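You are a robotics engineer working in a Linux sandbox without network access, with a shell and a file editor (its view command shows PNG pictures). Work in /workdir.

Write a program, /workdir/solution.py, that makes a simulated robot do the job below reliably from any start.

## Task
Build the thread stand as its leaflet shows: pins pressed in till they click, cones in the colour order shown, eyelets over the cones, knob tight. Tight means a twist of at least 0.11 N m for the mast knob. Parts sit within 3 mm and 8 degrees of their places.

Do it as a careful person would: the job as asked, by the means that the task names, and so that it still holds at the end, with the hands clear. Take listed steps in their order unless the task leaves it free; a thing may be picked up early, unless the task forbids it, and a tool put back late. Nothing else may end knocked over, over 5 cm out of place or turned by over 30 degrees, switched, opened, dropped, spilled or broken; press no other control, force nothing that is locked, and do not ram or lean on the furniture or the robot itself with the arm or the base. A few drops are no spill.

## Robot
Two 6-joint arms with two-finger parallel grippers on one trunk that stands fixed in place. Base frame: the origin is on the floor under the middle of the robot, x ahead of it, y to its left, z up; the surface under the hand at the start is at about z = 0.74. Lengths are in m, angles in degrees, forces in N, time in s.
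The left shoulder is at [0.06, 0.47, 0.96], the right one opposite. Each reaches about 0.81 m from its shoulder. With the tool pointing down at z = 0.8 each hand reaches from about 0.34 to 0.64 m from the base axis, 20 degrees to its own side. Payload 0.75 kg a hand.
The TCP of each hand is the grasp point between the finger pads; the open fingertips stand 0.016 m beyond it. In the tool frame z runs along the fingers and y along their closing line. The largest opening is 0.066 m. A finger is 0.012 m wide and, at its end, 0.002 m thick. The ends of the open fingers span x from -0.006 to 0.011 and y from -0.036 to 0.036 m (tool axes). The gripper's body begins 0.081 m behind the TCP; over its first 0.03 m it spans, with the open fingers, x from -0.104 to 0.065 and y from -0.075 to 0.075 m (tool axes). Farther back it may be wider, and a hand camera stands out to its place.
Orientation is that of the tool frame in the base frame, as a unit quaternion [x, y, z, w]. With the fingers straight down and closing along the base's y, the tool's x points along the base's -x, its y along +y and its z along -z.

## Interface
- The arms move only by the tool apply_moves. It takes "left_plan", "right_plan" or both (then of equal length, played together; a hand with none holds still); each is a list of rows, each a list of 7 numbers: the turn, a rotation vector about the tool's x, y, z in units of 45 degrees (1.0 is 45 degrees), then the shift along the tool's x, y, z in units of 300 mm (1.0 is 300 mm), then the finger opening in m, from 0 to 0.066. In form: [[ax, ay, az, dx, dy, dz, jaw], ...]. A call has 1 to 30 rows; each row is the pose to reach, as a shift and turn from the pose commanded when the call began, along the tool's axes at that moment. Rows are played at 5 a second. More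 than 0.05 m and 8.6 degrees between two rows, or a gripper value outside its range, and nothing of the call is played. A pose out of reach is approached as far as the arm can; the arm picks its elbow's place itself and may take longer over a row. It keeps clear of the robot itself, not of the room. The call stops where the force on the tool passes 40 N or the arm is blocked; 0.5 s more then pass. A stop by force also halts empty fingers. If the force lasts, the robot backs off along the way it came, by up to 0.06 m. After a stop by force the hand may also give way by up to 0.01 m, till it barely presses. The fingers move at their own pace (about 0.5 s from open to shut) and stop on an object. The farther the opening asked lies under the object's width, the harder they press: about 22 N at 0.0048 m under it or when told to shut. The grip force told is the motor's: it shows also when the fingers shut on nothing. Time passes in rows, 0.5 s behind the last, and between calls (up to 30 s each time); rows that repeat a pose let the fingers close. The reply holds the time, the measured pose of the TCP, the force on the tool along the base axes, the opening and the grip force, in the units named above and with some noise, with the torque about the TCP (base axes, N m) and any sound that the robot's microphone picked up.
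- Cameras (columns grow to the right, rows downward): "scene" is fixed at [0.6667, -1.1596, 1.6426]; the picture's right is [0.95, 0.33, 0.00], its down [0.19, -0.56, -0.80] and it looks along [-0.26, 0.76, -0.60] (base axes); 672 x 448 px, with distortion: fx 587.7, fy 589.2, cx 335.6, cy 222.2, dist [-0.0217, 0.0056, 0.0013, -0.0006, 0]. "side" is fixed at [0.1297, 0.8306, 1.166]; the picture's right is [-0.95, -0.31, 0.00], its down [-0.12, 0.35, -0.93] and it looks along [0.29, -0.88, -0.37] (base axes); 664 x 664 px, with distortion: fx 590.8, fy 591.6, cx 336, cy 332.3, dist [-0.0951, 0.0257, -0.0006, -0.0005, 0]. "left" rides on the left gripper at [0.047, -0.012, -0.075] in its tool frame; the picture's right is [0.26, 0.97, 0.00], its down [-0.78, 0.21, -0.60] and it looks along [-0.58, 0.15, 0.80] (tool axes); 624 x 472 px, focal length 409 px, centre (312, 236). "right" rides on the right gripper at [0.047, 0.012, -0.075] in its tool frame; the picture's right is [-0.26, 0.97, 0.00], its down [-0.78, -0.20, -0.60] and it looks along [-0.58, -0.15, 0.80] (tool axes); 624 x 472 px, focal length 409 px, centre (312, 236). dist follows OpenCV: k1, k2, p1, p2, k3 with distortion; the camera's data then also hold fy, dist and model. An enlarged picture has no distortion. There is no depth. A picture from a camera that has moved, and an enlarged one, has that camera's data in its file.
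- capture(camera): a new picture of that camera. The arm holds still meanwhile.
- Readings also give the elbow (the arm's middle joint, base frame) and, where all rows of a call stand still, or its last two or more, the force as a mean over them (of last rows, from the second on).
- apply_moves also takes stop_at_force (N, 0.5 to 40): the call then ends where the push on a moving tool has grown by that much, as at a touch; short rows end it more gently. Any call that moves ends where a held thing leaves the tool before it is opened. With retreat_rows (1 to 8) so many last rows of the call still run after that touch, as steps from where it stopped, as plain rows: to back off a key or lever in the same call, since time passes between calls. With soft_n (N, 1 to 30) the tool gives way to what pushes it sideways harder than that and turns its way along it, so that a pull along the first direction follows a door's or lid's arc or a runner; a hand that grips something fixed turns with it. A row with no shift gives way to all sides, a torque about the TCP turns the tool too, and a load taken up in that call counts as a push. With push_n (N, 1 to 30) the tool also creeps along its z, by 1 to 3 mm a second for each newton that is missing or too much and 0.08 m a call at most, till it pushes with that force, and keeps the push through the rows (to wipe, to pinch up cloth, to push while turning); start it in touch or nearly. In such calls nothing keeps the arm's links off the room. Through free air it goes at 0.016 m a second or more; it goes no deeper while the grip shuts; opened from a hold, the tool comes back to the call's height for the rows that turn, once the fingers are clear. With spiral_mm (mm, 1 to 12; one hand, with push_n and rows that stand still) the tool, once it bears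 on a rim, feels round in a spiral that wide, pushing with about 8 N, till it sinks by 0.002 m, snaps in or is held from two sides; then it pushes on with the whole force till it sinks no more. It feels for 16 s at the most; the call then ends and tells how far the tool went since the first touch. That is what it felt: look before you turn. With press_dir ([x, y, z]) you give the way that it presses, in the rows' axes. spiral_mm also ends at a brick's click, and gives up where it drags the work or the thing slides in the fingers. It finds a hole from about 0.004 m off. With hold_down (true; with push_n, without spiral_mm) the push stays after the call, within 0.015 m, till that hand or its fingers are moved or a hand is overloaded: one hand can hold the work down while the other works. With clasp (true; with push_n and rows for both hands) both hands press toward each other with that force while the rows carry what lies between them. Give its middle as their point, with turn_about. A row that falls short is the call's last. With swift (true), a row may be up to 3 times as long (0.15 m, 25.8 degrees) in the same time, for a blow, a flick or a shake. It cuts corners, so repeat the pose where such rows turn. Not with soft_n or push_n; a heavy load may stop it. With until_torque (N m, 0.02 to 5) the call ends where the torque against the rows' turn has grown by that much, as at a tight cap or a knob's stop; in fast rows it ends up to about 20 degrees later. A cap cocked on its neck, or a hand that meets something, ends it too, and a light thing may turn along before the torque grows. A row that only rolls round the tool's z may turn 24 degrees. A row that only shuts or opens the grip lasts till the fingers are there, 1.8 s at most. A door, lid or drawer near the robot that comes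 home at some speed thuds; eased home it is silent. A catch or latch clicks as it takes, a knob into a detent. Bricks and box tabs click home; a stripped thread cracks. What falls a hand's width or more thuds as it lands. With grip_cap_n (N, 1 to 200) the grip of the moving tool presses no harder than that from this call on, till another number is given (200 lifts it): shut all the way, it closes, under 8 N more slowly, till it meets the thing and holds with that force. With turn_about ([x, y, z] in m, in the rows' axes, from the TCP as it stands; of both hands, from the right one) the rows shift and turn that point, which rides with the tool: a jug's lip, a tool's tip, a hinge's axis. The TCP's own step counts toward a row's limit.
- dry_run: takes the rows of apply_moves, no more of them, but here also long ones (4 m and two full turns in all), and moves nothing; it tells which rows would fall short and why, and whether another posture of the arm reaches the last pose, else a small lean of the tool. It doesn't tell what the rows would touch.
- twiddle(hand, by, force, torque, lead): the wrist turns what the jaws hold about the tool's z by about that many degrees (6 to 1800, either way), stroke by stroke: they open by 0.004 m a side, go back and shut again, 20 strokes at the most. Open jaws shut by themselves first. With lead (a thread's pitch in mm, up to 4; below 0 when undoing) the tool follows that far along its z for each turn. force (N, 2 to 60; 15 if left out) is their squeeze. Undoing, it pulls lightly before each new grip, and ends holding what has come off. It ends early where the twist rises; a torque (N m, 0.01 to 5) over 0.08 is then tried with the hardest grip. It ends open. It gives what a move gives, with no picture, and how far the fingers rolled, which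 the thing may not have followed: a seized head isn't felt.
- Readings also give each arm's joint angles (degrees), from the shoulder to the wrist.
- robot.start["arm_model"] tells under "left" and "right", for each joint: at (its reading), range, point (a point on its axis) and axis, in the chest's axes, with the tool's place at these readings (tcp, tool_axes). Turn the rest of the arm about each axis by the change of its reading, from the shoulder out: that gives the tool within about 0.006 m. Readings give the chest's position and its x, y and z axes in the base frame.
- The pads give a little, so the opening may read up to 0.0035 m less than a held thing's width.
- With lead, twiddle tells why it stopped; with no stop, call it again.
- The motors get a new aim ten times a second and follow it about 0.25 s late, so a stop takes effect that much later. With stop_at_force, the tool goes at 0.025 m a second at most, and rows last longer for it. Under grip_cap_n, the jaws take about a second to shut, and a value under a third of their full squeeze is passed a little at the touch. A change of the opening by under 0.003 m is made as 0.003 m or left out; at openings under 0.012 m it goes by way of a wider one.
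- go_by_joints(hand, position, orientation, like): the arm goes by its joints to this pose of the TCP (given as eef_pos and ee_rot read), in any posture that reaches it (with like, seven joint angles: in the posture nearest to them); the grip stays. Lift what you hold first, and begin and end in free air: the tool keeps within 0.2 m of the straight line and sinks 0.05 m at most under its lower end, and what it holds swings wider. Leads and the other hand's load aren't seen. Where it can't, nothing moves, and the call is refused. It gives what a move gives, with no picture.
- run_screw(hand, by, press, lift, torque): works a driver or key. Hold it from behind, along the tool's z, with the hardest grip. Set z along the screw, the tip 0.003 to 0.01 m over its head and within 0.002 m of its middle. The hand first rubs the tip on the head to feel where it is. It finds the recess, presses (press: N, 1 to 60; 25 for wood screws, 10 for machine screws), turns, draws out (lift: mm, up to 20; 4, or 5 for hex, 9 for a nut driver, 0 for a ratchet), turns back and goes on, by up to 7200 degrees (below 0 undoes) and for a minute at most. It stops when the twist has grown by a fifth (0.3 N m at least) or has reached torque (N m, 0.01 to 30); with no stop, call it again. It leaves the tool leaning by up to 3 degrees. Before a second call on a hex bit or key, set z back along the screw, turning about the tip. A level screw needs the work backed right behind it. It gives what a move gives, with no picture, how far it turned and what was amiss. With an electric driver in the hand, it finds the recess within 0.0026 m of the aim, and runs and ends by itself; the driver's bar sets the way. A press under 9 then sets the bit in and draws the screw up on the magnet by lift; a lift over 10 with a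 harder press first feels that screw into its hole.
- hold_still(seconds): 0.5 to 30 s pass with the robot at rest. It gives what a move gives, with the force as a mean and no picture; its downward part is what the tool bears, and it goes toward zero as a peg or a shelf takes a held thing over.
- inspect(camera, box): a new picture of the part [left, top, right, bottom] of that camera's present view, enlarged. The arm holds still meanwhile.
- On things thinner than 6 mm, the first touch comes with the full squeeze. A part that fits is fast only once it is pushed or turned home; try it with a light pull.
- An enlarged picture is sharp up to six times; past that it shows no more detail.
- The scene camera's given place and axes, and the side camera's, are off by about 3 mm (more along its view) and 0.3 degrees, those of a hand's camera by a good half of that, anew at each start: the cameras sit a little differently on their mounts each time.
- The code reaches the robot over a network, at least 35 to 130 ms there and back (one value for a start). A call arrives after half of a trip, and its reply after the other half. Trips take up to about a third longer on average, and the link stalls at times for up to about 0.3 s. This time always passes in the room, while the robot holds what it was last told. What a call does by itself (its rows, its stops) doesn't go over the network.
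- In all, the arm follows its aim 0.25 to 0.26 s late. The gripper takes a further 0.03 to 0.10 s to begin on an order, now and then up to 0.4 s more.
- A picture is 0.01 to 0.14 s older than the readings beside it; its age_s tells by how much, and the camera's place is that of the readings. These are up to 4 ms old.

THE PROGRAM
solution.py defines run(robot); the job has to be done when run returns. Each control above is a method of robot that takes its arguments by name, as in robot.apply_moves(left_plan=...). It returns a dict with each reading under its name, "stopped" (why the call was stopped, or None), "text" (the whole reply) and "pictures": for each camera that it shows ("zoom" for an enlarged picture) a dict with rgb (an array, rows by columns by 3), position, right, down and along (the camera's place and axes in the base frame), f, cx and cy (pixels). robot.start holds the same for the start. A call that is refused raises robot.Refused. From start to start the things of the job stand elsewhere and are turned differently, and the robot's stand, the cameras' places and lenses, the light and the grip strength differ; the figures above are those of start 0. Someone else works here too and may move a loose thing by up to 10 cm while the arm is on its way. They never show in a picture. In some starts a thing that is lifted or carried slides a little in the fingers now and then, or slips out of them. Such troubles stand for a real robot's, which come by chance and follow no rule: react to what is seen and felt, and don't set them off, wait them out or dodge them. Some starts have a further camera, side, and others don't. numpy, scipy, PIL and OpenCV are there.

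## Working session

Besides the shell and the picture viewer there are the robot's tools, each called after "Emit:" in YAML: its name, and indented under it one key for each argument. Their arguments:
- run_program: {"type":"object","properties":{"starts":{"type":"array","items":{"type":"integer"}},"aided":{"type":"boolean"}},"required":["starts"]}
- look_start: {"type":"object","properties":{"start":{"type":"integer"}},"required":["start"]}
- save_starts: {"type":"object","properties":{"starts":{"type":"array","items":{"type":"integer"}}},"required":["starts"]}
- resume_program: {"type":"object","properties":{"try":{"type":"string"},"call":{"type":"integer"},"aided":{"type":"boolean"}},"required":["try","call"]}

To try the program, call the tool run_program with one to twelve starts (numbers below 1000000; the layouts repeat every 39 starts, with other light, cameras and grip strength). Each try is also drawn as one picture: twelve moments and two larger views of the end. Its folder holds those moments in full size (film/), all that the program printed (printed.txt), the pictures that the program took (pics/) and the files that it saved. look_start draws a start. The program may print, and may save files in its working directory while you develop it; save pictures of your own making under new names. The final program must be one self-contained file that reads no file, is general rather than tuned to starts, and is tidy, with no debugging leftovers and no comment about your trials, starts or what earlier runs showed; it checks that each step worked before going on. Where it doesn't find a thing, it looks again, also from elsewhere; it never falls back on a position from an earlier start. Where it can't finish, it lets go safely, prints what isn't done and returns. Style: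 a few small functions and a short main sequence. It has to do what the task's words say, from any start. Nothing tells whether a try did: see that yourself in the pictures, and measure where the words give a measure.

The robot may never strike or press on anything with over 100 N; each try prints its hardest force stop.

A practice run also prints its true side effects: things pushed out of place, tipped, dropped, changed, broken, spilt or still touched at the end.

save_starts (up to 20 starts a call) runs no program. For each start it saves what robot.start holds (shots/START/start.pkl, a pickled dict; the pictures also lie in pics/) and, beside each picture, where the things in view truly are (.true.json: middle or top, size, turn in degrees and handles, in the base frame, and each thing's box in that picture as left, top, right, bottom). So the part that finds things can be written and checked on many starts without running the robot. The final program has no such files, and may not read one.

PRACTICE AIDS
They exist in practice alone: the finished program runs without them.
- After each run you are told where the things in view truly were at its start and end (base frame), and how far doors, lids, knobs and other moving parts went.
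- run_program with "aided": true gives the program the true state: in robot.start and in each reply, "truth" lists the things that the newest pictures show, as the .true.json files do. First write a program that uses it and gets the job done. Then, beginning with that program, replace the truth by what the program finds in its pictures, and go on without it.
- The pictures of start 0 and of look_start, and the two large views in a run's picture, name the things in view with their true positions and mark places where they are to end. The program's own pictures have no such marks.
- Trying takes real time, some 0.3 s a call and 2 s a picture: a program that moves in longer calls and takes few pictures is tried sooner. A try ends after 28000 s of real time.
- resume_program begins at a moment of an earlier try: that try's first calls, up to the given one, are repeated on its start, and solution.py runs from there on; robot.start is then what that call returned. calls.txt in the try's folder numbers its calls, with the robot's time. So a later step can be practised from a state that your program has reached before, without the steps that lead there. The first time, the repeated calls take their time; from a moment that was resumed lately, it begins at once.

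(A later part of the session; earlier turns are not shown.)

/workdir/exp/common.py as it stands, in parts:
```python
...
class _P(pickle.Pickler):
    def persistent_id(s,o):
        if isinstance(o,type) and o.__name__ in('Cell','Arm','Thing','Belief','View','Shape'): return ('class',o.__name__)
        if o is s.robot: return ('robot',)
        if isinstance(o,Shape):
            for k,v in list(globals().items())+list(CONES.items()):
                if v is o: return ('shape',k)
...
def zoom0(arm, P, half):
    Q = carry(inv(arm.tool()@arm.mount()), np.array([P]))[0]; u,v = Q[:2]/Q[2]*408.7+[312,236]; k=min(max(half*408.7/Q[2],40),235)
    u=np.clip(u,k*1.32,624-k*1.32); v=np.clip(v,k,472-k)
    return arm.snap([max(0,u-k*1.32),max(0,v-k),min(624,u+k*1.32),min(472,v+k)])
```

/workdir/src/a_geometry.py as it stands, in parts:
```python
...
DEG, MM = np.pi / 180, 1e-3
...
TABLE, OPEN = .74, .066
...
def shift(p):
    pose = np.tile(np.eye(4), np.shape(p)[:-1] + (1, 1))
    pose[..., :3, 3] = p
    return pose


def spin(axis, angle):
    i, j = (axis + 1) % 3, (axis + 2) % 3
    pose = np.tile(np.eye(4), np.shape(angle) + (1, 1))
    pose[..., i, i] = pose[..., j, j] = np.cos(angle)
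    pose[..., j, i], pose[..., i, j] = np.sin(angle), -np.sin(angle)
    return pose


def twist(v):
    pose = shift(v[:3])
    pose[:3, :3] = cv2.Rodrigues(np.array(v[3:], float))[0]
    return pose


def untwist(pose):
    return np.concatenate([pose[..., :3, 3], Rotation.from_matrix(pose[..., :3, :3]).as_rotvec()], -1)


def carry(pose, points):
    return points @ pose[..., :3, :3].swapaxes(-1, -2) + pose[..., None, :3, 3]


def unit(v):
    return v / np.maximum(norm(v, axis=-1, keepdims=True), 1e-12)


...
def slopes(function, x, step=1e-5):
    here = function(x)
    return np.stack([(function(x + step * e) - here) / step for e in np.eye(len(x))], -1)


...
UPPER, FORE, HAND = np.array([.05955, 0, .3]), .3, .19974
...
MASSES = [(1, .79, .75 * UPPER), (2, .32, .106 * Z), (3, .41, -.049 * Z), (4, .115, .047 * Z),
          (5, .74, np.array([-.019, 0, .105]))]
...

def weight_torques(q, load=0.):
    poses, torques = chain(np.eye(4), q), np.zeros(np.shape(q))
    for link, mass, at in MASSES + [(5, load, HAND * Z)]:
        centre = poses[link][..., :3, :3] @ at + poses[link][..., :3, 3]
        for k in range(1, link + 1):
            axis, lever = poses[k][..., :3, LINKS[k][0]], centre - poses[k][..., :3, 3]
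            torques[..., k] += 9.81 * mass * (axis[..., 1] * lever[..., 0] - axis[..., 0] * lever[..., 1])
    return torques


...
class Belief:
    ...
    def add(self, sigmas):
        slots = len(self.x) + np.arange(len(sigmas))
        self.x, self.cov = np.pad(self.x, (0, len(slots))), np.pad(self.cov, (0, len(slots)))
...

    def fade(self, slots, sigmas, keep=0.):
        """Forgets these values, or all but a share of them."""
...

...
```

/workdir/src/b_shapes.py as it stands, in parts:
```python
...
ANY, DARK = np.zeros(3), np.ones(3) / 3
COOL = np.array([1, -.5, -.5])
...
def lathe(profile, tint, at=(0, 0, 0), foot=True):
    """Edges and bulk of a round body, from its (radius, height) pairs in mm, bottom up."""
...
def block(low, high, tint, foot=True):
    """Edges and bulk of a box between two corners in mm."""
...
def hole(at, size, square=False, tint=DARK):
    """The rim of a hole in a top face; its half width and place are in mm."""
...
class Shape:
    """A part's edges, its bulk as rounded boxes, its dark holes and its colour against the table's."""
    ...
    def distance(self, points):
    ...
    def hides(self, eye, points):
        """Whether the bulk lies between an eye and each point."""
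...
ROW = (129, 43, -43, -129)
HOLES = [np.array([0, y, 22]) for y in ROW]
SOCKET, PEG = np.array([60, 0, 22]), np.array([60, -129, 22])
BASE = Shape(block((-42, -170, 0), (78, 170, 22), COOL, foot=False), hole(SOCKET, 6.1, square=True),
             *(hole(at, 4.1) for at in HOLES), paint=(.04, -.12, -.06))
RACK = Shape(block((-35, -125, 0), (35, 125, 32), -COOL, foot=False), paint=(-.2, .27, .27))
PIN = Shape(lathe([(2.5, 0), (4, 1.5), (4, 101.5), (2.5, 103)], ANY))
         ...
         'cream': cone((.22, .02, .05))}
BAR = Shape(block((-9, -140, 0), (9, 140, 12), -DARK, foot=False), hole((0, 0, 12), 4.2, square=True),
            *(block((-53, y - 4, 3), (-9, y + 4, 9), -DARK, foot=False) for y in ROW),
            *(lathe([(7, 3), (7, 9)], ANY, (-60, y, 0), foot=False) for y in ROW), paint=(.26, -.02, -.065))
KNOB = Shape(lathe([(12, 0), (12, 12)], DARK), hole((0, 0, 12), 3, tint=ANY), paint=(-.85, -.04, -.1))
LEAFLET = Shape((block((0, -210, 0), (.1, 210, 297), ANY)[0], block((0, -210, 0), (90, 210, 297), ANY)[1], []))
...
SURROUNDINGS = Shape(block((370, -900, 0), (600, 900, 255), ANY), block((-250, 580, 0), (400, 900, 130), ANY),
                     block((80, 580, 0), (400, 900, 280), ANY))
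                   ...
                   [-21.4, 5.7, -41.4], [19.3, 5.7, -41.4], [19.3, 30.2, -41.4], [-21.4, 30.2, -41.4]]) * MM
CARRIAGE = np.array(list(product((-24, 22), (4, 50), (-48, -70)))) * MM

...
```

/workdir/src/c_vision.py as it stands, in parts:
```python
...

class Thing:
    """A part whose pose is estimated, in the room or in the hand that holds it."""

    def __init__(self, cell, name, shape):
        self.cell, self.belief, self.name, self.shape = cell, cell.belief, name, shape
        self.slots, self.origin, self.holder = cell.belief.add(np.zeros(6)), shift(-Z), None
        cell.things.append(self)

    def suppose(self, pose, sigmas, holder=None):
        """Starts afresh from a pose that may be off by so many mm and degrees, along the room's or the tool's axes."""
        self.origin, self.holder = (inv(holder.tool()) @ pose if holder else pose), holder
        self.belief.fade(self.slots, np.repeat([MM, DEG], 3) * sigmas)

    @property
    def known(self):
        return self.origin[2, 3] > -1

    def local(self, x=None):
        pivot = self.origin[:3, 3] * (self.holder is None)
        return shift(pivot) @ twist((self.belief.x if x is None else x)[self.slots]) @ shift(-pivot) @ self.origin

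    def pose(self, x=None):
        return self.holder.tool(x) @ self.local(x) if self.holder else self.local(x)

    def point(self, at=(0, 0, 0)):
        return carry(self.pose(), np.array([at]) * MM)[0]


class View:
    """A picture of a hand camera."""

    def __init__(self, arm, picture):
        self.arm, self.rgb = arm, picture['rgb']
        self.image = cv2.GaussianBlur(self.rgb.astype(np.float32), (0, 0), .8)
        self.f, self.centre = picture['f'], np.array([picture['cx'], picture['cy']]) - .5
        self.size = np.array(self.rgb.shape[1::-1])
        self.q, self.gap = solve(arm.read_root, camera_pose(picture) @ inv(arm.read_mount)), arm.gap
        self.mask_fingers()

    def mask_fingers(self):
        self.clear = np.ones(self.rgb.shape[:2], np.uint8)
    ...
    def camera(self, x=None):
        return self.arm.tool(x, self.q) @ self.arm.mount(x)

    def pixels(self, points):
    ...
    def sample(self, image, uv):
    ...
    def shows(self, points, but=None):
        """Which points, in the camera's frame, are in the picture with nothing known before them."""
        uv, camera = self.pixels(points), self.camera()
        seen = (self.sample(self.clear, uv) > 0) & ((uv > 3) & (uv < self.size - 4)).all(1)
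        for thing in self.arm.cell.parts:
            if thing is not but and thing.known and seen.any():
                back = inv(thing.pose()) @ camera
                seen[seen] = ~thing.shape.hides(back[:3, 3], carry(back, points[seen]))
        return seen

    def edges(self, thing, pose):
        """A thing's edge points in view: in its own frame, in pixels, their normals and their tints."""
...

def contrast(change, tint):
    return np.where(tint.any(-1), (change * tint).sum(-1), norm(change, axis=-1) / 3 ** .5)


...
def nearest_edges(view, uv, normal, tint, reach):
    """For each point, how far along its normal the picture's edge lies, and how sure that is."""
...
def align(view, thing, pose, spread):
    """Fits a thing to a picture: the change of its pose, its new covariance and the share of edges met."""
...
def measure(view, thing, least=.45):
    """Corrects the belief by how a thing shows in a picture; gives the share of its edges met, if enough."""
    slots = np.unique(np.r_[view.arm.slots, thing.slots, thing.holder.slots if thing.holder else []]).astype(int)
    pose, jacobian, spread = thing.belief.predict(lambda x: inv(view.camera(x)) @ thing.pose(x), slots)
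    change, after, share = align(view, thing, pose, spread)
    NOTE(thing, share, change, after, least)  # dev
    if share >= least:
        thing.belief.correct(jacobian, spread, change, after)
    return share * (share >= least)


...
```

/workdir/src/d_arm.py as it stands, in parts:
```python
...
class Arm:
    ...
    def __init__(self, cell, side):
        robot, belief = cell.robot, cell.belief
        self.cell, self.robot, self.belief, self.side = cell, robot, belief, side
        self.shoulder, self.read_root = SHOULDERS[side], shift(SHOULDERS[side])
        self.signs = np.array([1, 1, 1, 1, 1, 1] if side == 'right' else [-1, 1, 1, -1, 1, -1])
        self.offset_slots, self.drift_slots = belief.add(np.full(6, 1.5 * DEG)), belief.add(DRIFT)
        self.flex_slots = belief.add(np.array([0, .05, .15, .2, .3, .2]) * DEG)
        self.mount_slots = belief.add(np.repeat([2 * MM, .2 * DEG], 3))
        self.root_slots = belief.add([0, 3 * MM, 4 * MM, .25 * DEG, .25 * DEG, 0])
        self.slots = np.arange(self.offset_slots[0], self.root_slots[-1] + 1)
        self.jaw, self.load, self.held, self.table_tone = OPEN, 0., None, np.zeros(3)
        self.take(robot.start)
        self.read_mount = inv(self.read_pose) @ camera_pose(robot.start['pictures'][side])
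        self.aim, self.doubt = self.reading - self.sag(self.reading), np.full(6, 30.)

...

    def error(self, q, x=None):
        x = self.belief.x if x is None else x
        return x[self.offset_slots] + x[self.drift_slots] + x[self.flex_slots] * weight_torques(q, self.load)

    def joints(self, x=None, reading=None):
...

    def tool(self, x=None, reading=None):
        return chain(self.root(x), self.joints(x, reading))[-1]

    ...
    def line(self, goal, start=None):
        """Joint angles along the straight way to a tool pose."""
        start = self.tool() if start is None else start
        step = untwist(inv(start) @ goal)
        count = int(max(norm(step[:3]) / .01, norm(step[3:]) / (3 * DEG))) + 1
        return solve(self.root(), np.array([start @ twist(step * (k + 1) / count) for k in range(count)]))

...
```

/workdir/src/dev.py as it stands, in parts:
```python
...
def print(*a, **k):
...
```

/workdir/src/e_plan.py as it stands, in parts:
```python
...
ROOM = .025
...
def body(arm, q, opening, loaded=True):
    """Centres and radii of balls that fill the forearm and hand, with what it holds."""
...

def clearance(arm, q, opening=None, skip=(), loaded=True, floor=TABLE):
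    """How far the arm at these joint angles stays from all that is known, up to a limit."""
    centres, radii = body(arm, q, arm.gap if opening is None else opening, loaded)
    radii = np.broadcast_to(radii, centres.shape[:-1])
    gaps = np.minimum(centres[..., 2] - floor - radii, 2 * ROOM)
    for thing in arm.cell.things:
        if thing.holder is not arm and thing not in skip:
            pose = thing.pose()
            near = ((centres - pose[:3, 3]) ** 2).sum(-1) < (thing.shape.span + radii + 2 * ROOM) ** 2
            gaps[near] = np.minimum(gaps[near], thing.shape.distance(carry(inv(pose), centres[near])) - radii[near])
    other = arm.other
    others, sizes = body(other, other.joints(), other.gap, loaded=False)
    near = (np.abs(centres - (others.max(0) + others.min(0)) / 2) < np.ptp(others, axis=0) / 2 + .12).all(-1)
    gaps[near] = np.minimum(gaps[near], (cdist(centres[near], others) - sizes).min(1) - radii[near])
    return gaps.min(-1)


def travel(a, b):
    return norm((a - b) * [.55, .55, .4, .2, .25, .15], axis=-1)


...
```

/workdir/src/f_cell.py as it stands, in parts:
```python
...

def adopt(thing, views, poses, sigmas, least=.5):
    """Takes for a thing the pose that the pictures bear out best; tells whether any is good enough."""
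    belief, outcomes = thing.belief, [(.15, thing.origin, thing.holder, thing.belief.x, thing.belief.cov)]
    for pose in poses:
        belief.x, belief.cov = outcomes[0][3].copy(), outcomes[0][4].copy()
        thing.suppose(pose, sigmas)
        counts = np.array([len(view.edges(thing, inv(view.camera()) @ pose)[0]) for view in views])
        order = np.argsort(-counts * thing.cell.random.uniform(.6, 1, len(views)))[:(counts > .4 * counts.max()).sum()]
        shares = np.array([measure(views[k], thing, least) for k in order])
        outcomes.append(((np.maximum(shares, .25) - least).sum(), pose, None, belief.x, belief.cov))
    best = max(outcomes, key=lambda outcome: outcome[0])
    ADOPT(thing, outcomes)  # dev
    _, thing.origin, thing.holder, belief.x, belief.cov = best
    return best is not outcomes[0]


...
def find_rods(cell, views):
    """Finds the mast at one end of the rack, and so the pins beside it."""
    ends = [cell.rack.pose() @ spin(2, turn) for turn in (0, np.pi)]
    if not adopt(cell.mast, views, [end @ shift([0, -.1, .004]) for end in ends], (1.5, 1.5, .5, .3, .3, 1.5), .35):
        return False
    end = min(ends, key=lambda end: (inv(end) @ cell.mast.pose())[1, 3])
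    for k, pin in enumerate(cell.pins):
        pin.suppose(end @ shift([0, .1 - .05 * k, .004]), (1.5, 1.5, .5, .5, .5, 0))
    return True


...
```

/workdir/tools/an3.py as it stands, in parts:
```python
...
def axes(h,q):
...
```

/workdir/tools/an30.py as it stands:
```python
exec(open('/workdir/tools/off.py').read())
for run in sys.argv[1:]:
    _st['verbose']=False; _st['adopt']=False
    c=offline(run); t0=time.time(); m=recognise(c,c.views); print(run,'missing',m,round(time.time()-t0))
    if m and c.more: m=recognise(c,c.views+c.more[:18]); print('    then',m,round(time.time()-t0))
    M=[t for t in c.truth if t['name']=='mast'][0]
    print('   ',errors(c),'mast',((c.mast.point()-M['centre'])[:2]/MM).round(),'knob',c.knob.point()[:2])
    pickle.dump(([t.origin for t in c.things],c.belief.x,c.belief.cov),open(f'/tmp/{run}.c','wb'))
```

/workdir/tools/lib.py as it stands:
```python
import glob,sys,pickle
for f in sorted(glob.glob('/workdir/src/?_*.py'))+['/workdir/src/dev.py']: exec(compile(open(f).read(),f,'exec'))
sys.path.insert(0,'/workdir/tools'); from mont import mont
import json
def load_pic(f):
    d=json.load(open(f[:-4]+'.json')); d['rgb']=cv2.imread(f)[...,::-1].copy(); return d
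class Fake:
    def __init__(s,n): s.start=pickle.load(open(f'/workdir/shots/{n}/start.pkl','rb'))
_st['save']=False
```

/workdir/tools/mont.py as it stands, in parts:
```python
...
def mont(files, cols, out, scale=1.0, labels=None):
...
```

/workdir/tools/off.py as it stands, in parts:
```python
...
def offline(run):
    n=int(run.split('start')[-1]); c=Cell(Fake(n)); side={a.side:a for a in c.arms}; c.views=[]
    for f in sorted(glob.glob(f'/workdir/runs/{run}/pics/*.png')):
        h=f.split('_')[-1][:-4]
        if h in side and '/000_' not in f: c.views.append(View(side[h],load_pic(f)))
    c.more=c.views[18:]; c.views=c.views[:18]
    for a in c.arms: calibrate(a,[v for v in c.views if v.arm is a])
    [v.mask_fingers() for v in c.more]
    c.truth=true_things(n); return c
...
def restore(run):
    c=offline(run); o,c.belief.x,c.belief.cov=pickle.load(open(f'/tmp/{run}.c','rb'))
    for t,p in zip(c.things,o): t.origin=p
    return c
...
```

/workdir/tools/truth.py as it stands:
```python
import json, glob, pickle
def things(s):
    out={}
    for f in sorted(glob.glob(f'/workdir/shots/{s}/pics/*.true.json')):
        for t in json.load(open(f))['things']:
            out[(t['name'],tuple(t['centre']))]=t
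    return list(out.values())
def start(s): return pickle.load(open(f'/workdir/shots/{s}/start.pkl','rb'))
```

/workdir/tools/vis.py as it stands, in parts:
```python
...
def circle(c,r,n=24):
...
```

Emit:
run_program:
  starts: [4]
  aided: true

```text
start 4: the program ran to its end; ended at 140 s after 74 calls; force stops 0; side effects: none; picture: runs/018_start4/film.png
truly, at the start (base frame, m): felt pad middle [0.394, -0.128, 0.744], turned -2.0 degrees; cone holder middle [0.357, -0.364, 0.759], turned 176.0 degrees; overlock cone middle [0.57, 0.494, 0.795], turned 160.0 degrees; felt pad middle [0.486, -0.156, 0.744], turned -103.0 degrees; cone holder middle [0.499, -0.321, 0.759], turned -17.0 degrees; overlock cone middle [0.479, 0.507, 0.795], turned 115.0 degrees; felt pad middle [0.341, 0.017, 0.744], turned 157.0 degrees; cone holder middle [0.448, -0.397, 0.759], turned -106.0 degrees; overlock cone middle [0.584, 0.396, 0.795], turned -32.0 degrees; felt pad middle [0.343, -0.264, 0.744], turned -21.0 degrees; cone holder middle [0.318, -0.132, 0.759], turned 64.0 degrees; overlock cone middle [0.488, 0.326, 0.795], turned 96.0 degrees; mast middle [0.584, -0.34, 0.856], turned -90.0 degrees; guide bar middle [0.357, 0.411, 0.746], turned -81.0 degrees; wound bobbin middle [0.371, 0.159, 0.745], turned 111.0 degrees; spool pin middle [0.585, -0.14, 0.795], turned -90.0 degrees
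truly, at the end (base frame, m): felt pad middle [0.394, -0.128, 0.744], turned -2.0 degrees; cone holder middle [0.357, -0.364, 0.759], turned 176.0 degrees; overlock cone middle [0.57, 0.494, 0.795], turned 160.0 degrees; felt pad middle [0.486, -0.156, 0.744], turned -103.0 degrees; cone holder middle [0.499, -0.321, 0.759], turned -17.0 degrees; overlock cone middle [0.479, 0.507, 0.795], turned 115.0 degrees; felt pad middle [0.341, 0.017, 0.744], turned 157.0 degrees; cone holder middle [0.448, -0.397, 0.759], turned -106.0 degrees; overlock cone middle [0.584, 0.396, 0.795], turned -32.0 degrees; felt pad middle [0.343, -0.264, 0.744], turned -21.0 degrees; cone holder middle [0.318, -0.132, 0.759], turned 64.0 degrees; overlock cone middle [0.488, 0.326, 0.795], turned 96.0 degrees; mast middle [0.584, -0.34, 0.856], turned -90.0 degrees; guide bar middle [0.329, 0.318, 0.746], turned -85.0 degrees; wound bobbin middle [0.371, 0.159, 0.745], turned 111.0 degrees; spool pin middle [0.585, -0.14, 0.795], turned -90.0 degrees
```

```bash
cd /workdir; cat runs/018_start4/log.txt | cut -c1-200 | tail -12; cat > tools/an32.py <<'EOF'
exec(open('/workdir/tools/lib.py').read())
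out,P=pickle.load(open('/workdir/runs/018_start4/close.pkl','rb'))
mont([np.clip(o[1][...,::-1]*1.3,0,255).astype(np.uint8) for o in out],4,'view/a.png',.62,[f'{k} {o[0]}' for k,o in enumerate(out)])
EOF
python tools/an32.py
```

```text
   adopt felt pad [(1.81, [337, 19]), (2.06, [392, -125]), (1.55, [342, -262]), (1.95, [484, -152])]
   adopt felt pad [(1.75, [337, 19]), (1.57, [342, -262]), (2.21, [484, -152]), (-0.75, [236, -399])]
   adopt felt pad [(1.84, [338, 19]), (1.44, [342, -262]), (-0.75, [236, -399]), (-0.75, [296, -457])]
   adopt felt pad [(1.62, [342, -262]), (-0.75, [236, -399]), (-0.75, [296, -457]), (-0.75, [227, 435])]
   adopt knob [(1.76, [369, 114])]
   adopt bobbin [(1.61, [366, 162]), (0.0, [757, 159]), (0.0, [757, 212]), (0.0, [784, 159])]
   adopt mast [(-0.3, [583, -139]), (1.58, [584, -337])]
STATE survey call 37
skip knob -30 60
skip knob 0 75
skip bar 30 55
skip mast 0 60
```

View /workdir/view/a.png

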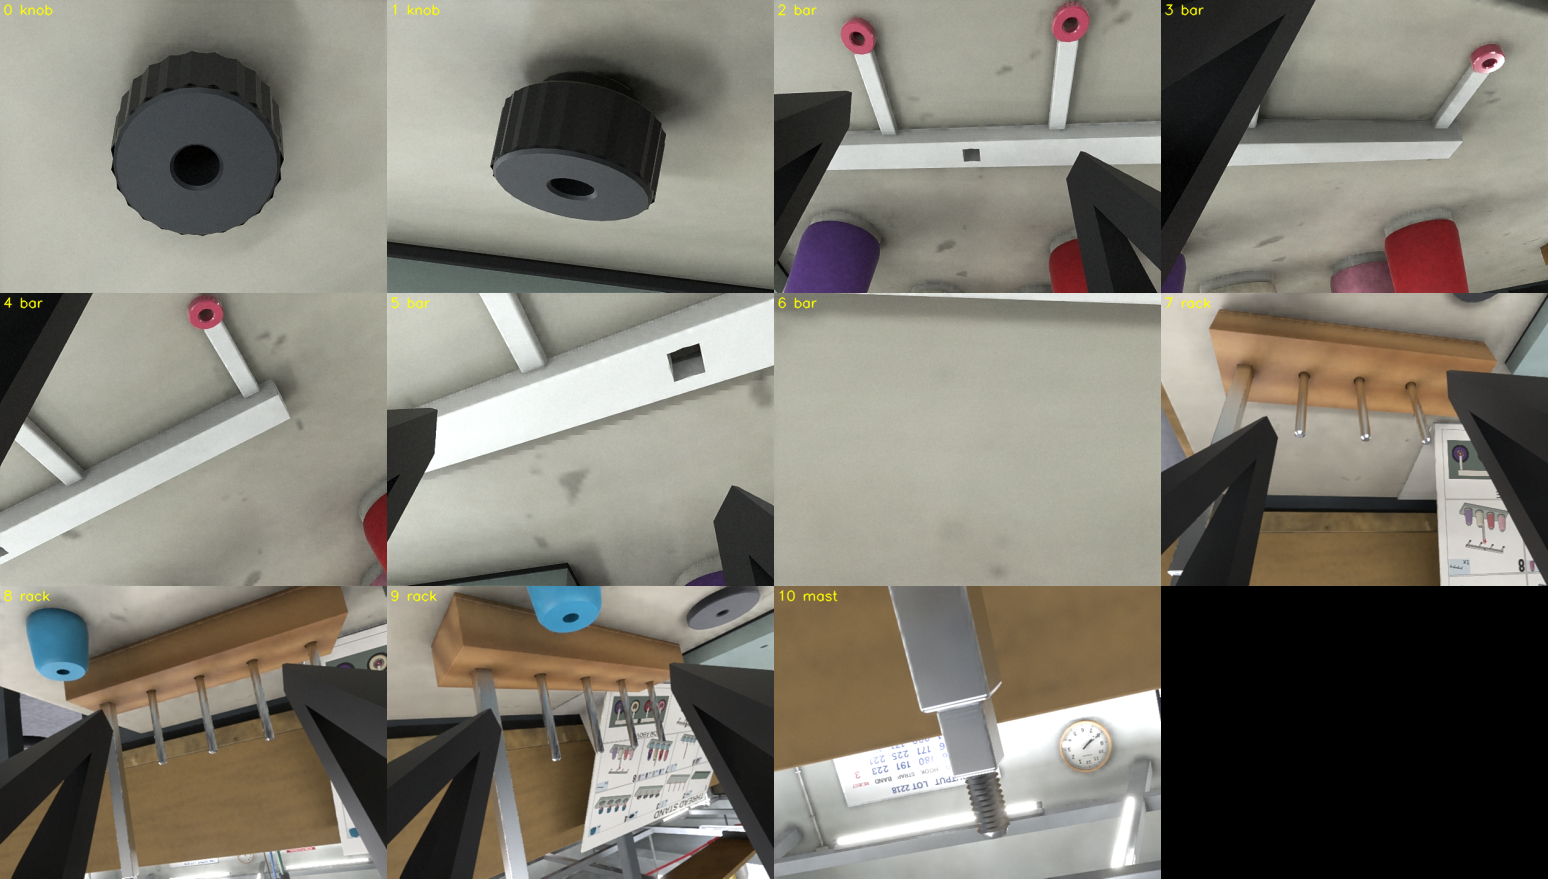

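```bash
cd /workdir; cat > tools/shapefit.py <<'EOF'
exec(open('/workdir/tools/lib.py').read())
from scipy.optimize import least_squares
from scipy.spatial import cKDTree
class Still(View):
    def __init__(s,e,dark=0):
        s.tag,s.rgb,s.f,s.centre,s.T=e[:5]; s.image=cv2.GaussianBlur(s.rgb.astype(np.float32),(0,0),.8); s.size=np.array(s.rgb.shape[1::-1])
        s.clear=1-cv2.dilate(cv2.morphologyEx((s.image.max(2)<dark).astype(np.uint8),cv2.MORPH_OPEN,np.ones((21,21),np.uint8)),np.ones((9,9),np.uint8))
    def shows(s,P,but=None):
        uv=s.pixels(P); return (s.sample(s.clear,uv)>0)&((uv>3)&(uv<s.size-4)).all(1)
    def onz(s,uv,z):
        r=s.T[:3,:3]@np.r_[(np.array(uv)-s.centre)/s.f,1]; return s.T[:3,3]+r*(z-s.T[2,3])/r[2]
def shapefit(views,build,p0,sig,T0,s0=(3,3,.4,.1,.1,.01),reaches=(14,10,7,5,4,3)):
    p0=np.array(p0,float); p=p0.copy(); s0=np.array(s0)*np.repeat([MM,DEG],3); Ts=[]; th=lambda p:SimpleNamespace(shape=build(*p))
    for v in views:
        T=inv(v.T)@T0; ch,_,sh=align(v,th(p),T,np.diag(s0**2)); Ts.append(ch/s0)
    x=np.r_[0*p,np.concatenate(Ts)]; n=len(p)
    def outl(x,k): return views[k].edges(th(p0+x[:n]*sig),inv(views[k].T)@T0@twist(x[n+6*k:n+6*k+6]*s0))
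    for reach in reaches:
        G=[]
        for k,v in enumerate(views):
            _,uv,nn,t=outl(x,k); m,w=nearest_edges(v,uv,nn,t,reach); G.append((uv+nn*m[:,None],nn,w))
        def res(x):
            r=[x*.5]
            for k,(g,nn,w) in enumerate(G):
                _,uv,n2,_=outl(x,k); i=cKDTree(np.c_[uv,n2*30]).query(np.c_[g,nn*30])[1]; r.append(((g-uv[i])*unit(n2[i]+nn)).sum(1)*w)
            return np.concatenate(r)
        x=least_squares(res,x,loss='soft_l1',f_scale=.7,diff_step=None,x_scale=1,max_nfev=12,jac=lambda x:slopes(res,x,2e-3)).x
    ims=[]
    for k,v in enumerate(views):
        im=np.clip(v.rgb[...,::-1]*1.2,0,255).astype(np.uint8)
        for q in outl(x,k)[1]: cv2.circle(im,(int(q[0]*16),int(q[1]*16)),20,(0,255,255),-1,cv2.LINE_AA,4)
        ims.append(im)
    print(views[0].tag,(p0+x[:n]*sig).round(2),'pose',[(x[n+6*k:n+6*k+6]*s0/np.repeat([MM,DEG],3)).round(1) for k in range(len(views))])
    return ims
EOF
cat > tools/an33.py <<'EOF'
exec(open('/workdir/tools/shapefit.py').read())
out,P=pickle.load(open('/workdir/runs/018_start4/close.pkl','rb')); ims=[]
ims+=shapefit([Still(o) for o in out[:2]],lambda r,h,a,b,c:Shape(lathe([(r,a),(r,h)],ANY),lathe([(b,0),(b,1)],DARK),hole((0,0,h),c,tint=ANY)),[12,15,4,8,3.3],np.array([1,2,2,2,.5]),P['knob'],(2,2,.3,.1,.1,.01),(25,18,10,7,5,4))
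def bar(w,l,h,aw,z0,z1,r,e0,e1,sq):
    return Shape(block((-w,-l,0),(w,l,h),ANY,foot=False),hole((0,0,h),sq,square=True,tint=ANY),*(block((-53,y-aw,z0),(-w,y+aw,z1),ANY,foot=False) for y in ROW),*(lathe([(r,e0),(r,e1)],ANY,(-60,y,0),foot=False) for y in ROW))
T=shift([P['guide bar'][0,3]-.028,P['guide bar'][1,3]-.095,TABLE])@spin(2,5*DEG)
ims+=shapefit([Still(o,50) for o in out[2:6]],bar,[9,140,12,4,3,9,7,3,9,4.2],np.array([1,2,1,1,2,2,1,2,2,.5]),T,(6,6,.3,.1,.1,2))
ims+=shapefit([Still(o,45) for o in out[7:10]],lambda w,l,h:Shape(block((-w,-l,0),(w,l,h),ANY)),[30,125,32],np.array([4,4,4]),P['rack'],(3,3,.5,.1,.1,1))
mont(ims,3,'view/a.png',.8)
EOF
OMP_NUM_THREADS=1 python tools/an33.py
```

```text
knob [12.23 12.75  2.71  9.41  3.38] pose [array([ 0.2,  0.4, -0.3,  0.1, -0.2,  0. ]), array([ 0.2,  1.5,  0.8,  0.1, -0.3,  0. ])]
bar [  8.92 139.63  12.7    3.93   3.     5.29   6.54   2.99   5.98   4.35] pose [array([24.9,  5.5, -0. ,  0. ,  0. ,  4. ]), array([ 1.5, -1.1, -0. ,  0.1, -0. ,  0.6]), array([0.5, 0. , 0.9, 0. , 0. , 0.5]), array([ 0.5,  0.8, -0.6,  0. , -0. ,  0.4])]
rack [ 34.93 121.77  33.53] pose [array([ 0.2, -3.4, -0.1,  0. ,  0. ,  0. ]), array([ 1.5, -3.6,  0.1,  0.2,  0. , -0. ]), array([ 0.9, -1.7,  0. , -0. ,  0. , -0. ])]
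```

View /workdir/view/a.png

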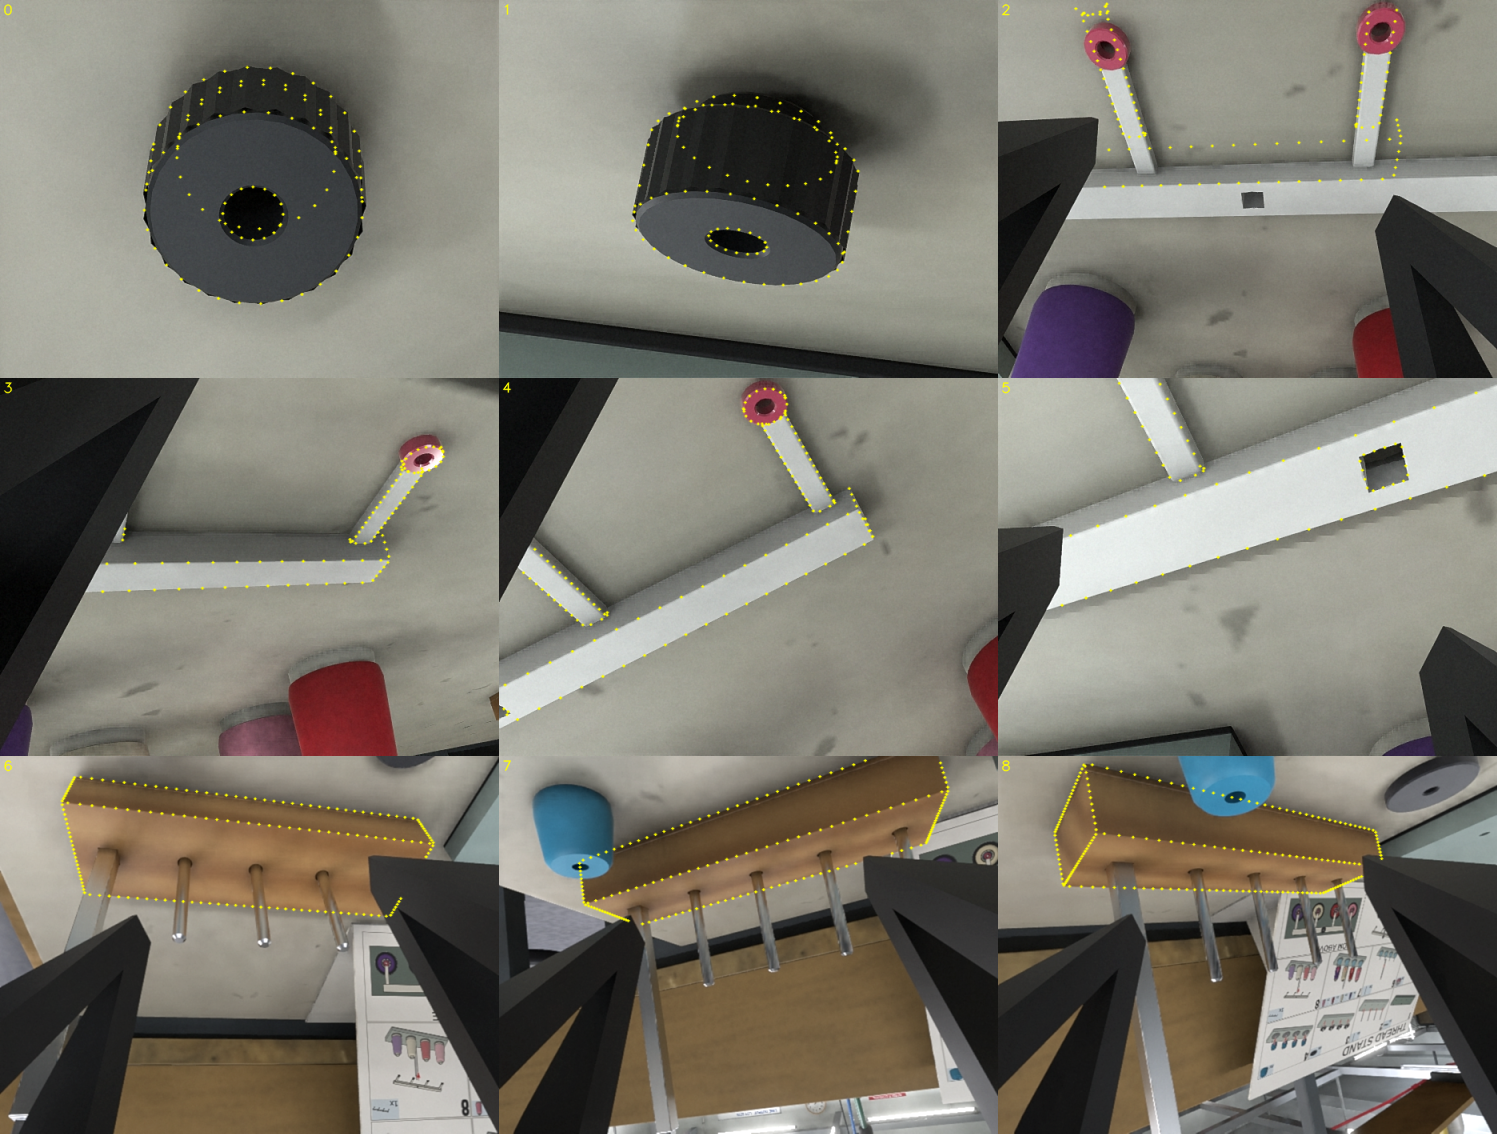

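```bash
cd /workdir; cat > tools/an33.py <<'EOF'
exec(open('/workdir/tools/shapefit.py').read())
out,P=pickle.load(open('/workdir/runs/018_start4/close.pkl','rb')); ims=[]
print(untwist(inv(P['rack'])@P['mast']),untwist(P['rack']))
from truth import things
print([(t['name'],t['size']) for t in things(4) if t['name'] in('guide bar','mast')])
ims+=shapefit([Still(o) for o in out[:2]],lambda r,h,a,b,c:Shape(lathe([(r,a),(r,h)],ANY),(lathe([(b,0),(b,1)],DARK)[0][:23],[],[]),hole((0,0,h),c,tint=ANY)),[12.2,14,4,9,3.3],np.array([1,2,2,2,.5]),P['knob'],(1,1,.2,.1,.1,.01),(18,10,7,5,4))
def bar(w,l,h,aw,z1,r,e1,sq):
    return Shape(block((-w,-l,0),(w,l,h),ANY,foot=False),hole((0,0,h),sq,square=True,tint=ANY),*(block((-53,y-aw,0),(-w,y+aw,z1),ANY,foot=False) for y in ROW),*(lathe([(r,0),(r,e1)],ANY,(-60,y,0)) for y in ROW))
T=shift([P['guide bar'][0,3]-.027,P['guide bar'][1,3]-.095,TABLE])@spin(2,5.5*DEG)
ims+=shapefit([Still(o,50) for o in out[2:6]],bar,[9,140,12,3.5,5,7,6,4.2],np.array([1,2,1,1,2,1,2,.5]),T,(1.5,1.5,.3,.1,.1,.4))
mont(ims,3,'view/a.png',.8)
EOF
OMP_NUM_THREADS=1 python tools/an33.py
```

```text
[ 0.001  0.097  0.004 -0.004 -0.004  3.131] [ 0.584 -0.24   0.74  -0.001  0.001 -3.136]
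[('mast', [0.012, 0.012, 0.224]), ('guide bar', [0.28, 0.076, 0.012])]
knob [12.2  13.17  3.07  9.17  3.32] pose [array([ 0.4,  0.7, -0.2,  0.1, -0.2,  0. ]), array([0.1, 1.1, 0.2, 0. , 0.1, 0. ])]
bar [  8.94 139.61  11.84   3.91   4.35   6.68   4.74   4.36] pose [array([10. ,  4. ,  1.2,  0. , -0. ,  0.6]), array([ 0.9, -0.9,  0.5,  0.2,  0.1,  0.2]), array([-0.6,  0.1,  1.9, -0. ,  0. , -0.1]), array([-0.5,  0.9,  0.3, -0. ,  0.1, -0.1])]
```

View /workdir/view/a.png

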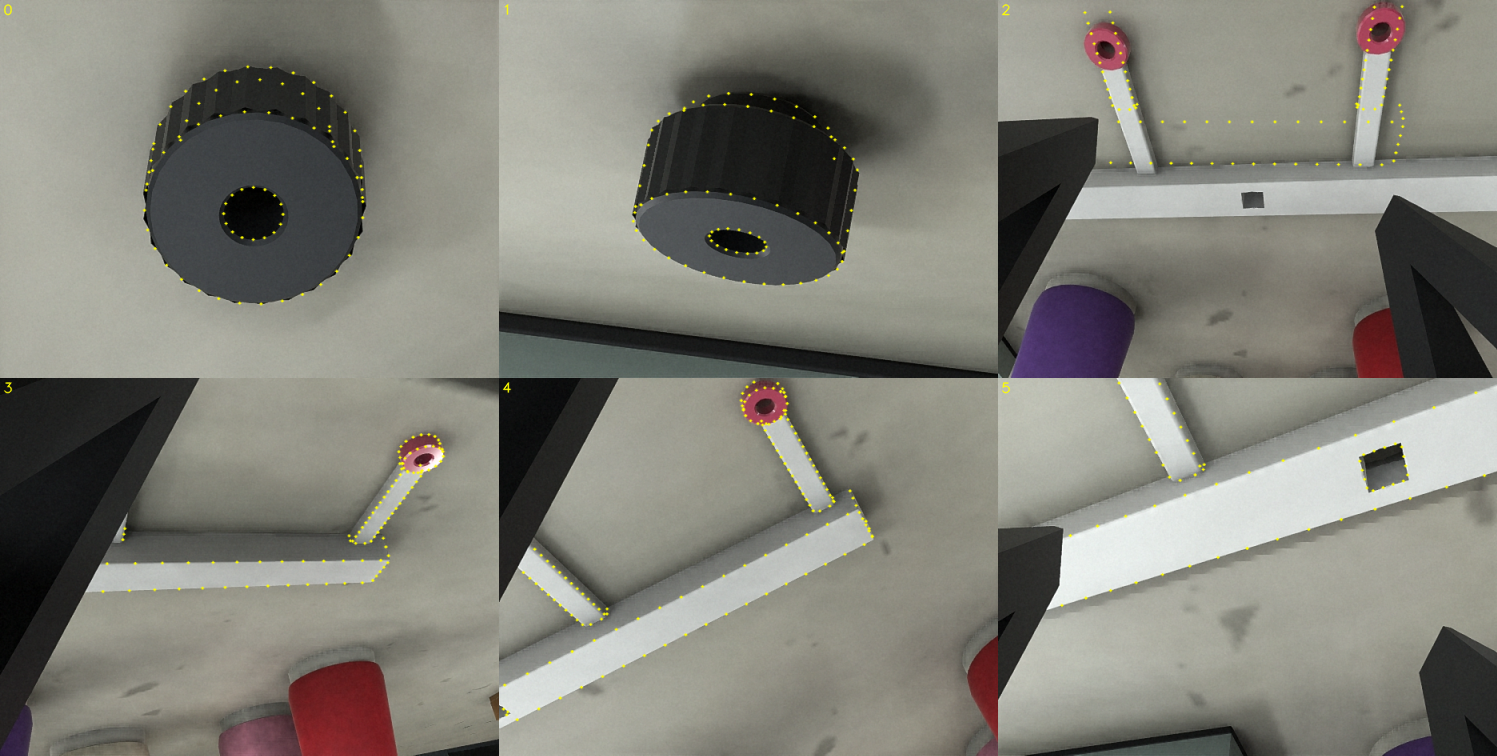

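```bash
cd /workdir; cp -r src src_old2; python - <<'EOF'
p='src/b_shapes.py'; s=open(p).read()
s=s.replace("block((-35, -125, 0), (35, 125, 32), -COOL, foot=False)","block((-35, -122, 0), (35, 122, 33.5), -COOL, foot=False)")
s=s.replace("hole((0, 0, 12), 4.2, square=True)","hole((0, 0, 12), 4.3, square=True)")
s=s.replace("block((-53, y - 4, 3), (-9, y + 4, 9), -DARK, foot=False)","block((-53, y - 4, 0), (-9, y + 4, 4.4), -DARK, foot=False)")
s=s.replace("lathe([(7, 3), (7, 9)], ANY, (-60, y, 0), foot=False)","lathe([(6.7, 0), (6.7, 4.8)], COOL * -1, (-60, y, 0))".replace("COOL * -1","-COOL"))
s=s.replace("KNOB = Shape(lathe([(12, 0), (12, 12)], DARK), hole((0, 0, 12), 3, tint=ANY)","KNOB = Shape(lathe([(12.2, 3), (12.2, 13.2)], DARK), hole((0, 0, 13.2), 3.3, tint=ANY)")
s=s.replace("""             *(hole(at, 4.1) for at in HOLES), paint""","""             *(hole(at, 4.1) for at in HOLES), lathe([(2.5, 0), (2.5, 18)], ANY, PEG, foot=False), paint""")
open(p,'w').write(s)

p='src/c_vision.py'; s=open(p).read()
i,j=s.index('class Thing:'),s.index('class View:')
s=s[:i]+'''class Thing:
    """A part whose pose is estimated: in the room, on another thing or in a hand."""

    def __init__(self, cell, name, shape):
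        self.cell, self.belief, self.name, self.shape = cell, cell.belief, name, shape
        self.slots, self.origin, self.parent = cell.belief.add(np.zeros(6)), shift(-Z), None
        cell.things.append(self)

    def suppose(self, pose, sigmas, parent=None):
        """Starts afresh from a pose that may be off by so many mm and degrees along its parent's axes."""
        self.origin, self.parent = (inv(parent.pose()) @ pose if parent else pose), parent
        self.belief.fade(self.slots, np.repeat([MM, DEG], 3) * sigmas)

    @property
    def known(self):
        return self.origin[2, 3] > -1

    def ancestry(self):
        """The places in the belief on which the pose depends."""
        return np.r_[self.slots, self.parent.ancestry()] if self.parent else self.slots

    def local(self, x=None):
        pivot = FINGERTIP if isinstance(self.parent, Arm) else self.origin[:3, 3]
        return shift(pivot) @ twist((self.belief.x if x is None else x)[self.slots]) @ shift(-pivot) @ self.origin

    def pose(self, x=None):
        return self.parent.pose(x) @ self.local(x) if self.parent else self.local(x)

    def point(self, at=(0, 0, 0)):
        return carry(self.pose(), np.array([at]) * MM)[0]


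'''+s[j:]
s=s.replace("self.arm.tool(x, self.q)","self.arm.pose(x, self.q)")
s=s.replace("np.unique(np.r_[view.arm.slots, thing.slots, thing.holder.slots if thing.holder else []]).astype(int)","np.union1d(view.arm.ancestry(), thing.ancestry())")
s=s.replace('''        self.mask_fingers()

''','''        self.other_hand = body(arm.other, arm.other.joints(), arm.other.gap, loaded=False)
        self.mask_fingers()

''',1)
s=s.replace('''        uv, camera = self.pixels(points), self.camera()
        seen = (self.sample(self.clear, uv) > 0) & ((uv > 3) & (uv < self.size - 4)).all(1)
        for thing in self.arm.cell.parts:
            if thing is not but and thing.known and seen.any():
                back = inv(thing.pose()) @ camera
                seen[seen] = ~thing.shape.hides(back[:3, 3], carry(back, points[seen]))
        return seen
''','''        uv, camera = self.pixels(points), self.camera()
        seen = (self.sample(self.clear, uv) > 0) & ((uv > 3) & (uv < self.size - 4)).all(1)
        seen[seen] = in_sight(self.arm.cell, camera[:3, 3], carry(camera, points[seen]), self.other_hand, but)
        return seen
''')
s=s.replace('''def contrast(change, tint):''','''def in_sight(cell, eye, points, balls, but=None):
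    """Which points an eye sees past some balls and the known things."""
    rays, centres = unit(points - eye), balls[0] - eye
    along = np.clip(rays @ centres.T, 0, norm(points - eye, axis=1)[:, None])
    seen = ((centres ** 2).sum(1) - 2 * along * (rays @ centres.T) + along ** 2 > (1.15 * balls[1]) ** 2).all(1)
    for thing in cell.parts:
        if thing is not but and thing.known and seen.any():
            back = inv(thing.pose())
            seen[seen] = ~thing.shape.hides(carry(back, eye[None])[0], carry(back, points[seen]))
    return seen


def contrast(change, tint):''')
open(p,'w').write(s)

p='src/b_shapes.py'; s=open(p).read()
s=s.replace("CARRIAGE = ","FINGERTIP, FINGER_PAD = np.array([[5.5, 0, 15], [3, 0, 5]]) * MM\nCARRIAGE = ")
open(p,'w').write(s)

p='src/a_geometry.py'; s=open(p).read()
s=s.replace("def weight_torques(q, load=0.):","def weight_torques(q):").replace("in MASSES + [(5, load, HAND * Z)]:","in MASSES:")
open(p,'w').write(s)

p='src/d_arm.py'; s=open(p).read()
s=s.replace("        self.slots = np.arange(self.offset_slots[0], self.root_slots[-1] + 1)\n","")
s=s.replace("self.jaw, self.load, self.held, self.table_tone = OPEN, 0., None, np.zeros(3)","self.jaw, self.table_tone = OPEN, np.zeros(3)")
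s=s.replace(", self.load)",")").replace("def tool(self","def pose(self").replace("self.tool()","self.pose()")
s=s.replace('''    def error(self, q, x=None):''','''    @property
    def held(self):
        return next((thing for thing in self.cell.parts if thing.parent is self), None)

    def ancestry(self):
        return np.arange(self.offset_slots[0], self.root_slots[-1] + 1)

    def error(self, q, x=None):''')
open(p,'w').write(s)

p='src/e_plan.py'; s=open(p).read()
i,j=s.index('def clearance('),s.index('def travel(')
s=s[:i]+'''def gaps(arm, q, opening, skip=(), loaded=True):
    """How far each ball of the arm stays from all that is known, up to a limit, and the balls' radii."""
    centres, sizes = body(arm, q, opening, loaded)
    radii = np.broadcast_to(sizes, centres.shape[:-1])
    gap = np.minimum(centres[..., 2] - TABLE - radii, 2 * ROOM)
    for thing in arm.cell.things:
        if thing.parent is not arm and thing not in skip:
            pose = thing.pose()
            near = ((centres - pose[:3, 3]) ** 2).sum(-1) < (thing.shape.span + radii + 2 * ROOM) ** 2
            gap[near] = np.minimum(gap[near], thing.shape.distance(carry(inv(pose), centres[near])) - radii[near])
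    others, widths = body(arm.other, arm.other.joints(), arm.other.gap, loaded=False)
    near = (np.abs(centres - (others.max(0) + others.min(0)) / 2) < np.ptp(others, axis=0) / 2 + .12).all(-1)
    gap[near] = np.minimum(gap[near], (cdist(centres[near], others) - widths).min(1) - radii[near])
    return gap, sizes


def clearance(arm, q, skip=()):
    return gaps(arm, q, arm.gap, skip)[0].min(-1)


'''+s[j:]
open(p,'w').write(s)

p='src/f_cell.py'; s=open(p).read()
s=s.replace("thing.holder","thing.parent")
s=s.replace("def adopt(thing, views, poses, sigmas, least=.5):","def adopt(thing, views, poses, sigmas, least=.5, parent=None):").replace("thing.suppose(pose, sigmas)\n","thing.suppose(pose, sigmas, parent)\n").replace(".sum(), pose, None, belief.x",".sum(), thing.origin, parent, belief.x")
s=s.replace("(1.5, 1.5, .5, .3, .3, 1.5), .35):","(1, 1, .3, .5, .5, 1.5), .35, cell.rack):").replace("(1.5, 1.5, .5, .5, .5, 0))","(.7, .7, .3, .7, .7, 0), cell.rack)")
open(p,'w').write(s)
p='src/dev.py'; s=open(p).read()
s=s.replace("arm.tool()","arm.pose()"); open(p,'w').write(s)
p='exp/common.py'; s=open(p).read()
s=s.replace("arm.tool()","arm.pose()").replace("'View','Shape')","'View','Shape','Seat')"); open(p,'w').write(s)
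p='tools/off.py'; s=open(p).read()
s=s.replace("    c.more=c.views[18:]","    for v in c.views: v.other_hand=(np.zeros((1,3)),np.zeros(1))\n    c.more=c.views[18:]")
s=s.replace("    for t,p in zip(c.things,o): t.origin=p","    for t,(p,k) in zip(c.things,o): t.origin,t.parent=p,(None if k is None else c.things[k])\n    c.rest.shape=SURROUNDINGS; c.rest.suppose(c.base.pose(),0)")
s+="def store(c,run): pickle.dump(([(t.origin,t.parent and c.things.index(t.parent)) for t in c.things],c.belief.x,c.belief.cov),open(f'/tmp/{run}.c','wb'))\n"
s=s.replace("-29.4","-28.9")
open(p,'w').write(s)
EOF
sed -i "s/^    pickle.dump.*/    store(c,run)/" tools/an30.py
export OMP_NUM_THREADS=1; (python tools/an30.py 017_start{2,3,4,6} > /tmp/a.txt 2>&1 &  python tools/an30.py 017_start{7,8,9,23} > /tmp/b.txt 2>&1; wait); cat /tmp/a.txt /tmp/b.txt
```

```text
017_start2 missing [] 31
    pad0.3 hol0.3 con0.6 pad0.3 hol0.5 con0.5 pad0.7 hol0.6 con0.4 pad0.6 hol0.8 con0.5 bar0.6 bob0.4 | turn -0.11 mast [-3. -1.] knob [ 0.341 -0.22 ]
017_start3 missing [] 30
    pad1.3 hol0.7 con0.1 pad0.4 hol0.5 con0.5 pad0.2 hol0.3 con1.4 pad0.6 hol0.1 con0.7 bar0.5 bob0.2 | turn -0.13 mast [1. 1.] knob [0.355 0.034]
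017_start4 missing [] 31
    pad0.8 hol1.1 con0.3 pad0.8 hol0.3 con0.7 pad0.2 hol0.5 con0.5 pad0.2 hol0.3 con0.4 bar0.3 bob0.5 | turn -0.42 mast [-0.  4.] knob [0.369 0.114]
017_start6 missing [] 33
    pad0.2 hol0.2 con1.0 pad0.9 hol0.5 con0.1 pad0.9 hol0.6 con0.8 pad0.7 hol0.5 con0.1 bar0.1 bob0.4 | turn 0.29 mast [ 0. -3.] knob [ 0.352 -0.016]
017_start7 missing [] 30
    pad0.7 hol0.2 con1.2 pad0.6 hol0.6 con0.4 pad0.4 hol0.5 con0.6 pad0.3 hol0.0 con0.6 bar0.5 bob0.2 | turn -0.27 mast [ 3. -0.] knob [0.315 0.042]
017_start8 missing [] 29
    pad0.9 hol0.5 con0.8 pad0.7 hol0.3 con0.2 pad0.8 hol0.2 con1.6 pad0.2 hol1.0 con0.6 bar0.4 bob0.6 | turn 0.74 mast [-7. -2.] knob [ 0.296 -0.307]
017_start9 missing [] 32
    pad0.7 hol0.2 con0.4 pad0.3 hol0.3 con0.5 pad0.6 hol0.5 con0.6 pad0.2 hol0.5 con0.5 bar0.4 bob0.6 | turn -0.26 mast [-1. -2.] knob [ 0.349 -0.213]
017_start23 missing [] 31
    pad0.4 hol0.5 con0.7 pad0.2 hol0.9 con0.5 pad0.3 hol0.8 con0.6 pad0.3 hol0.5 con0.1 bar0.2 bob0.3 | turn 0.15 mast [-0. -2.] knob [0.347 0.162]
```

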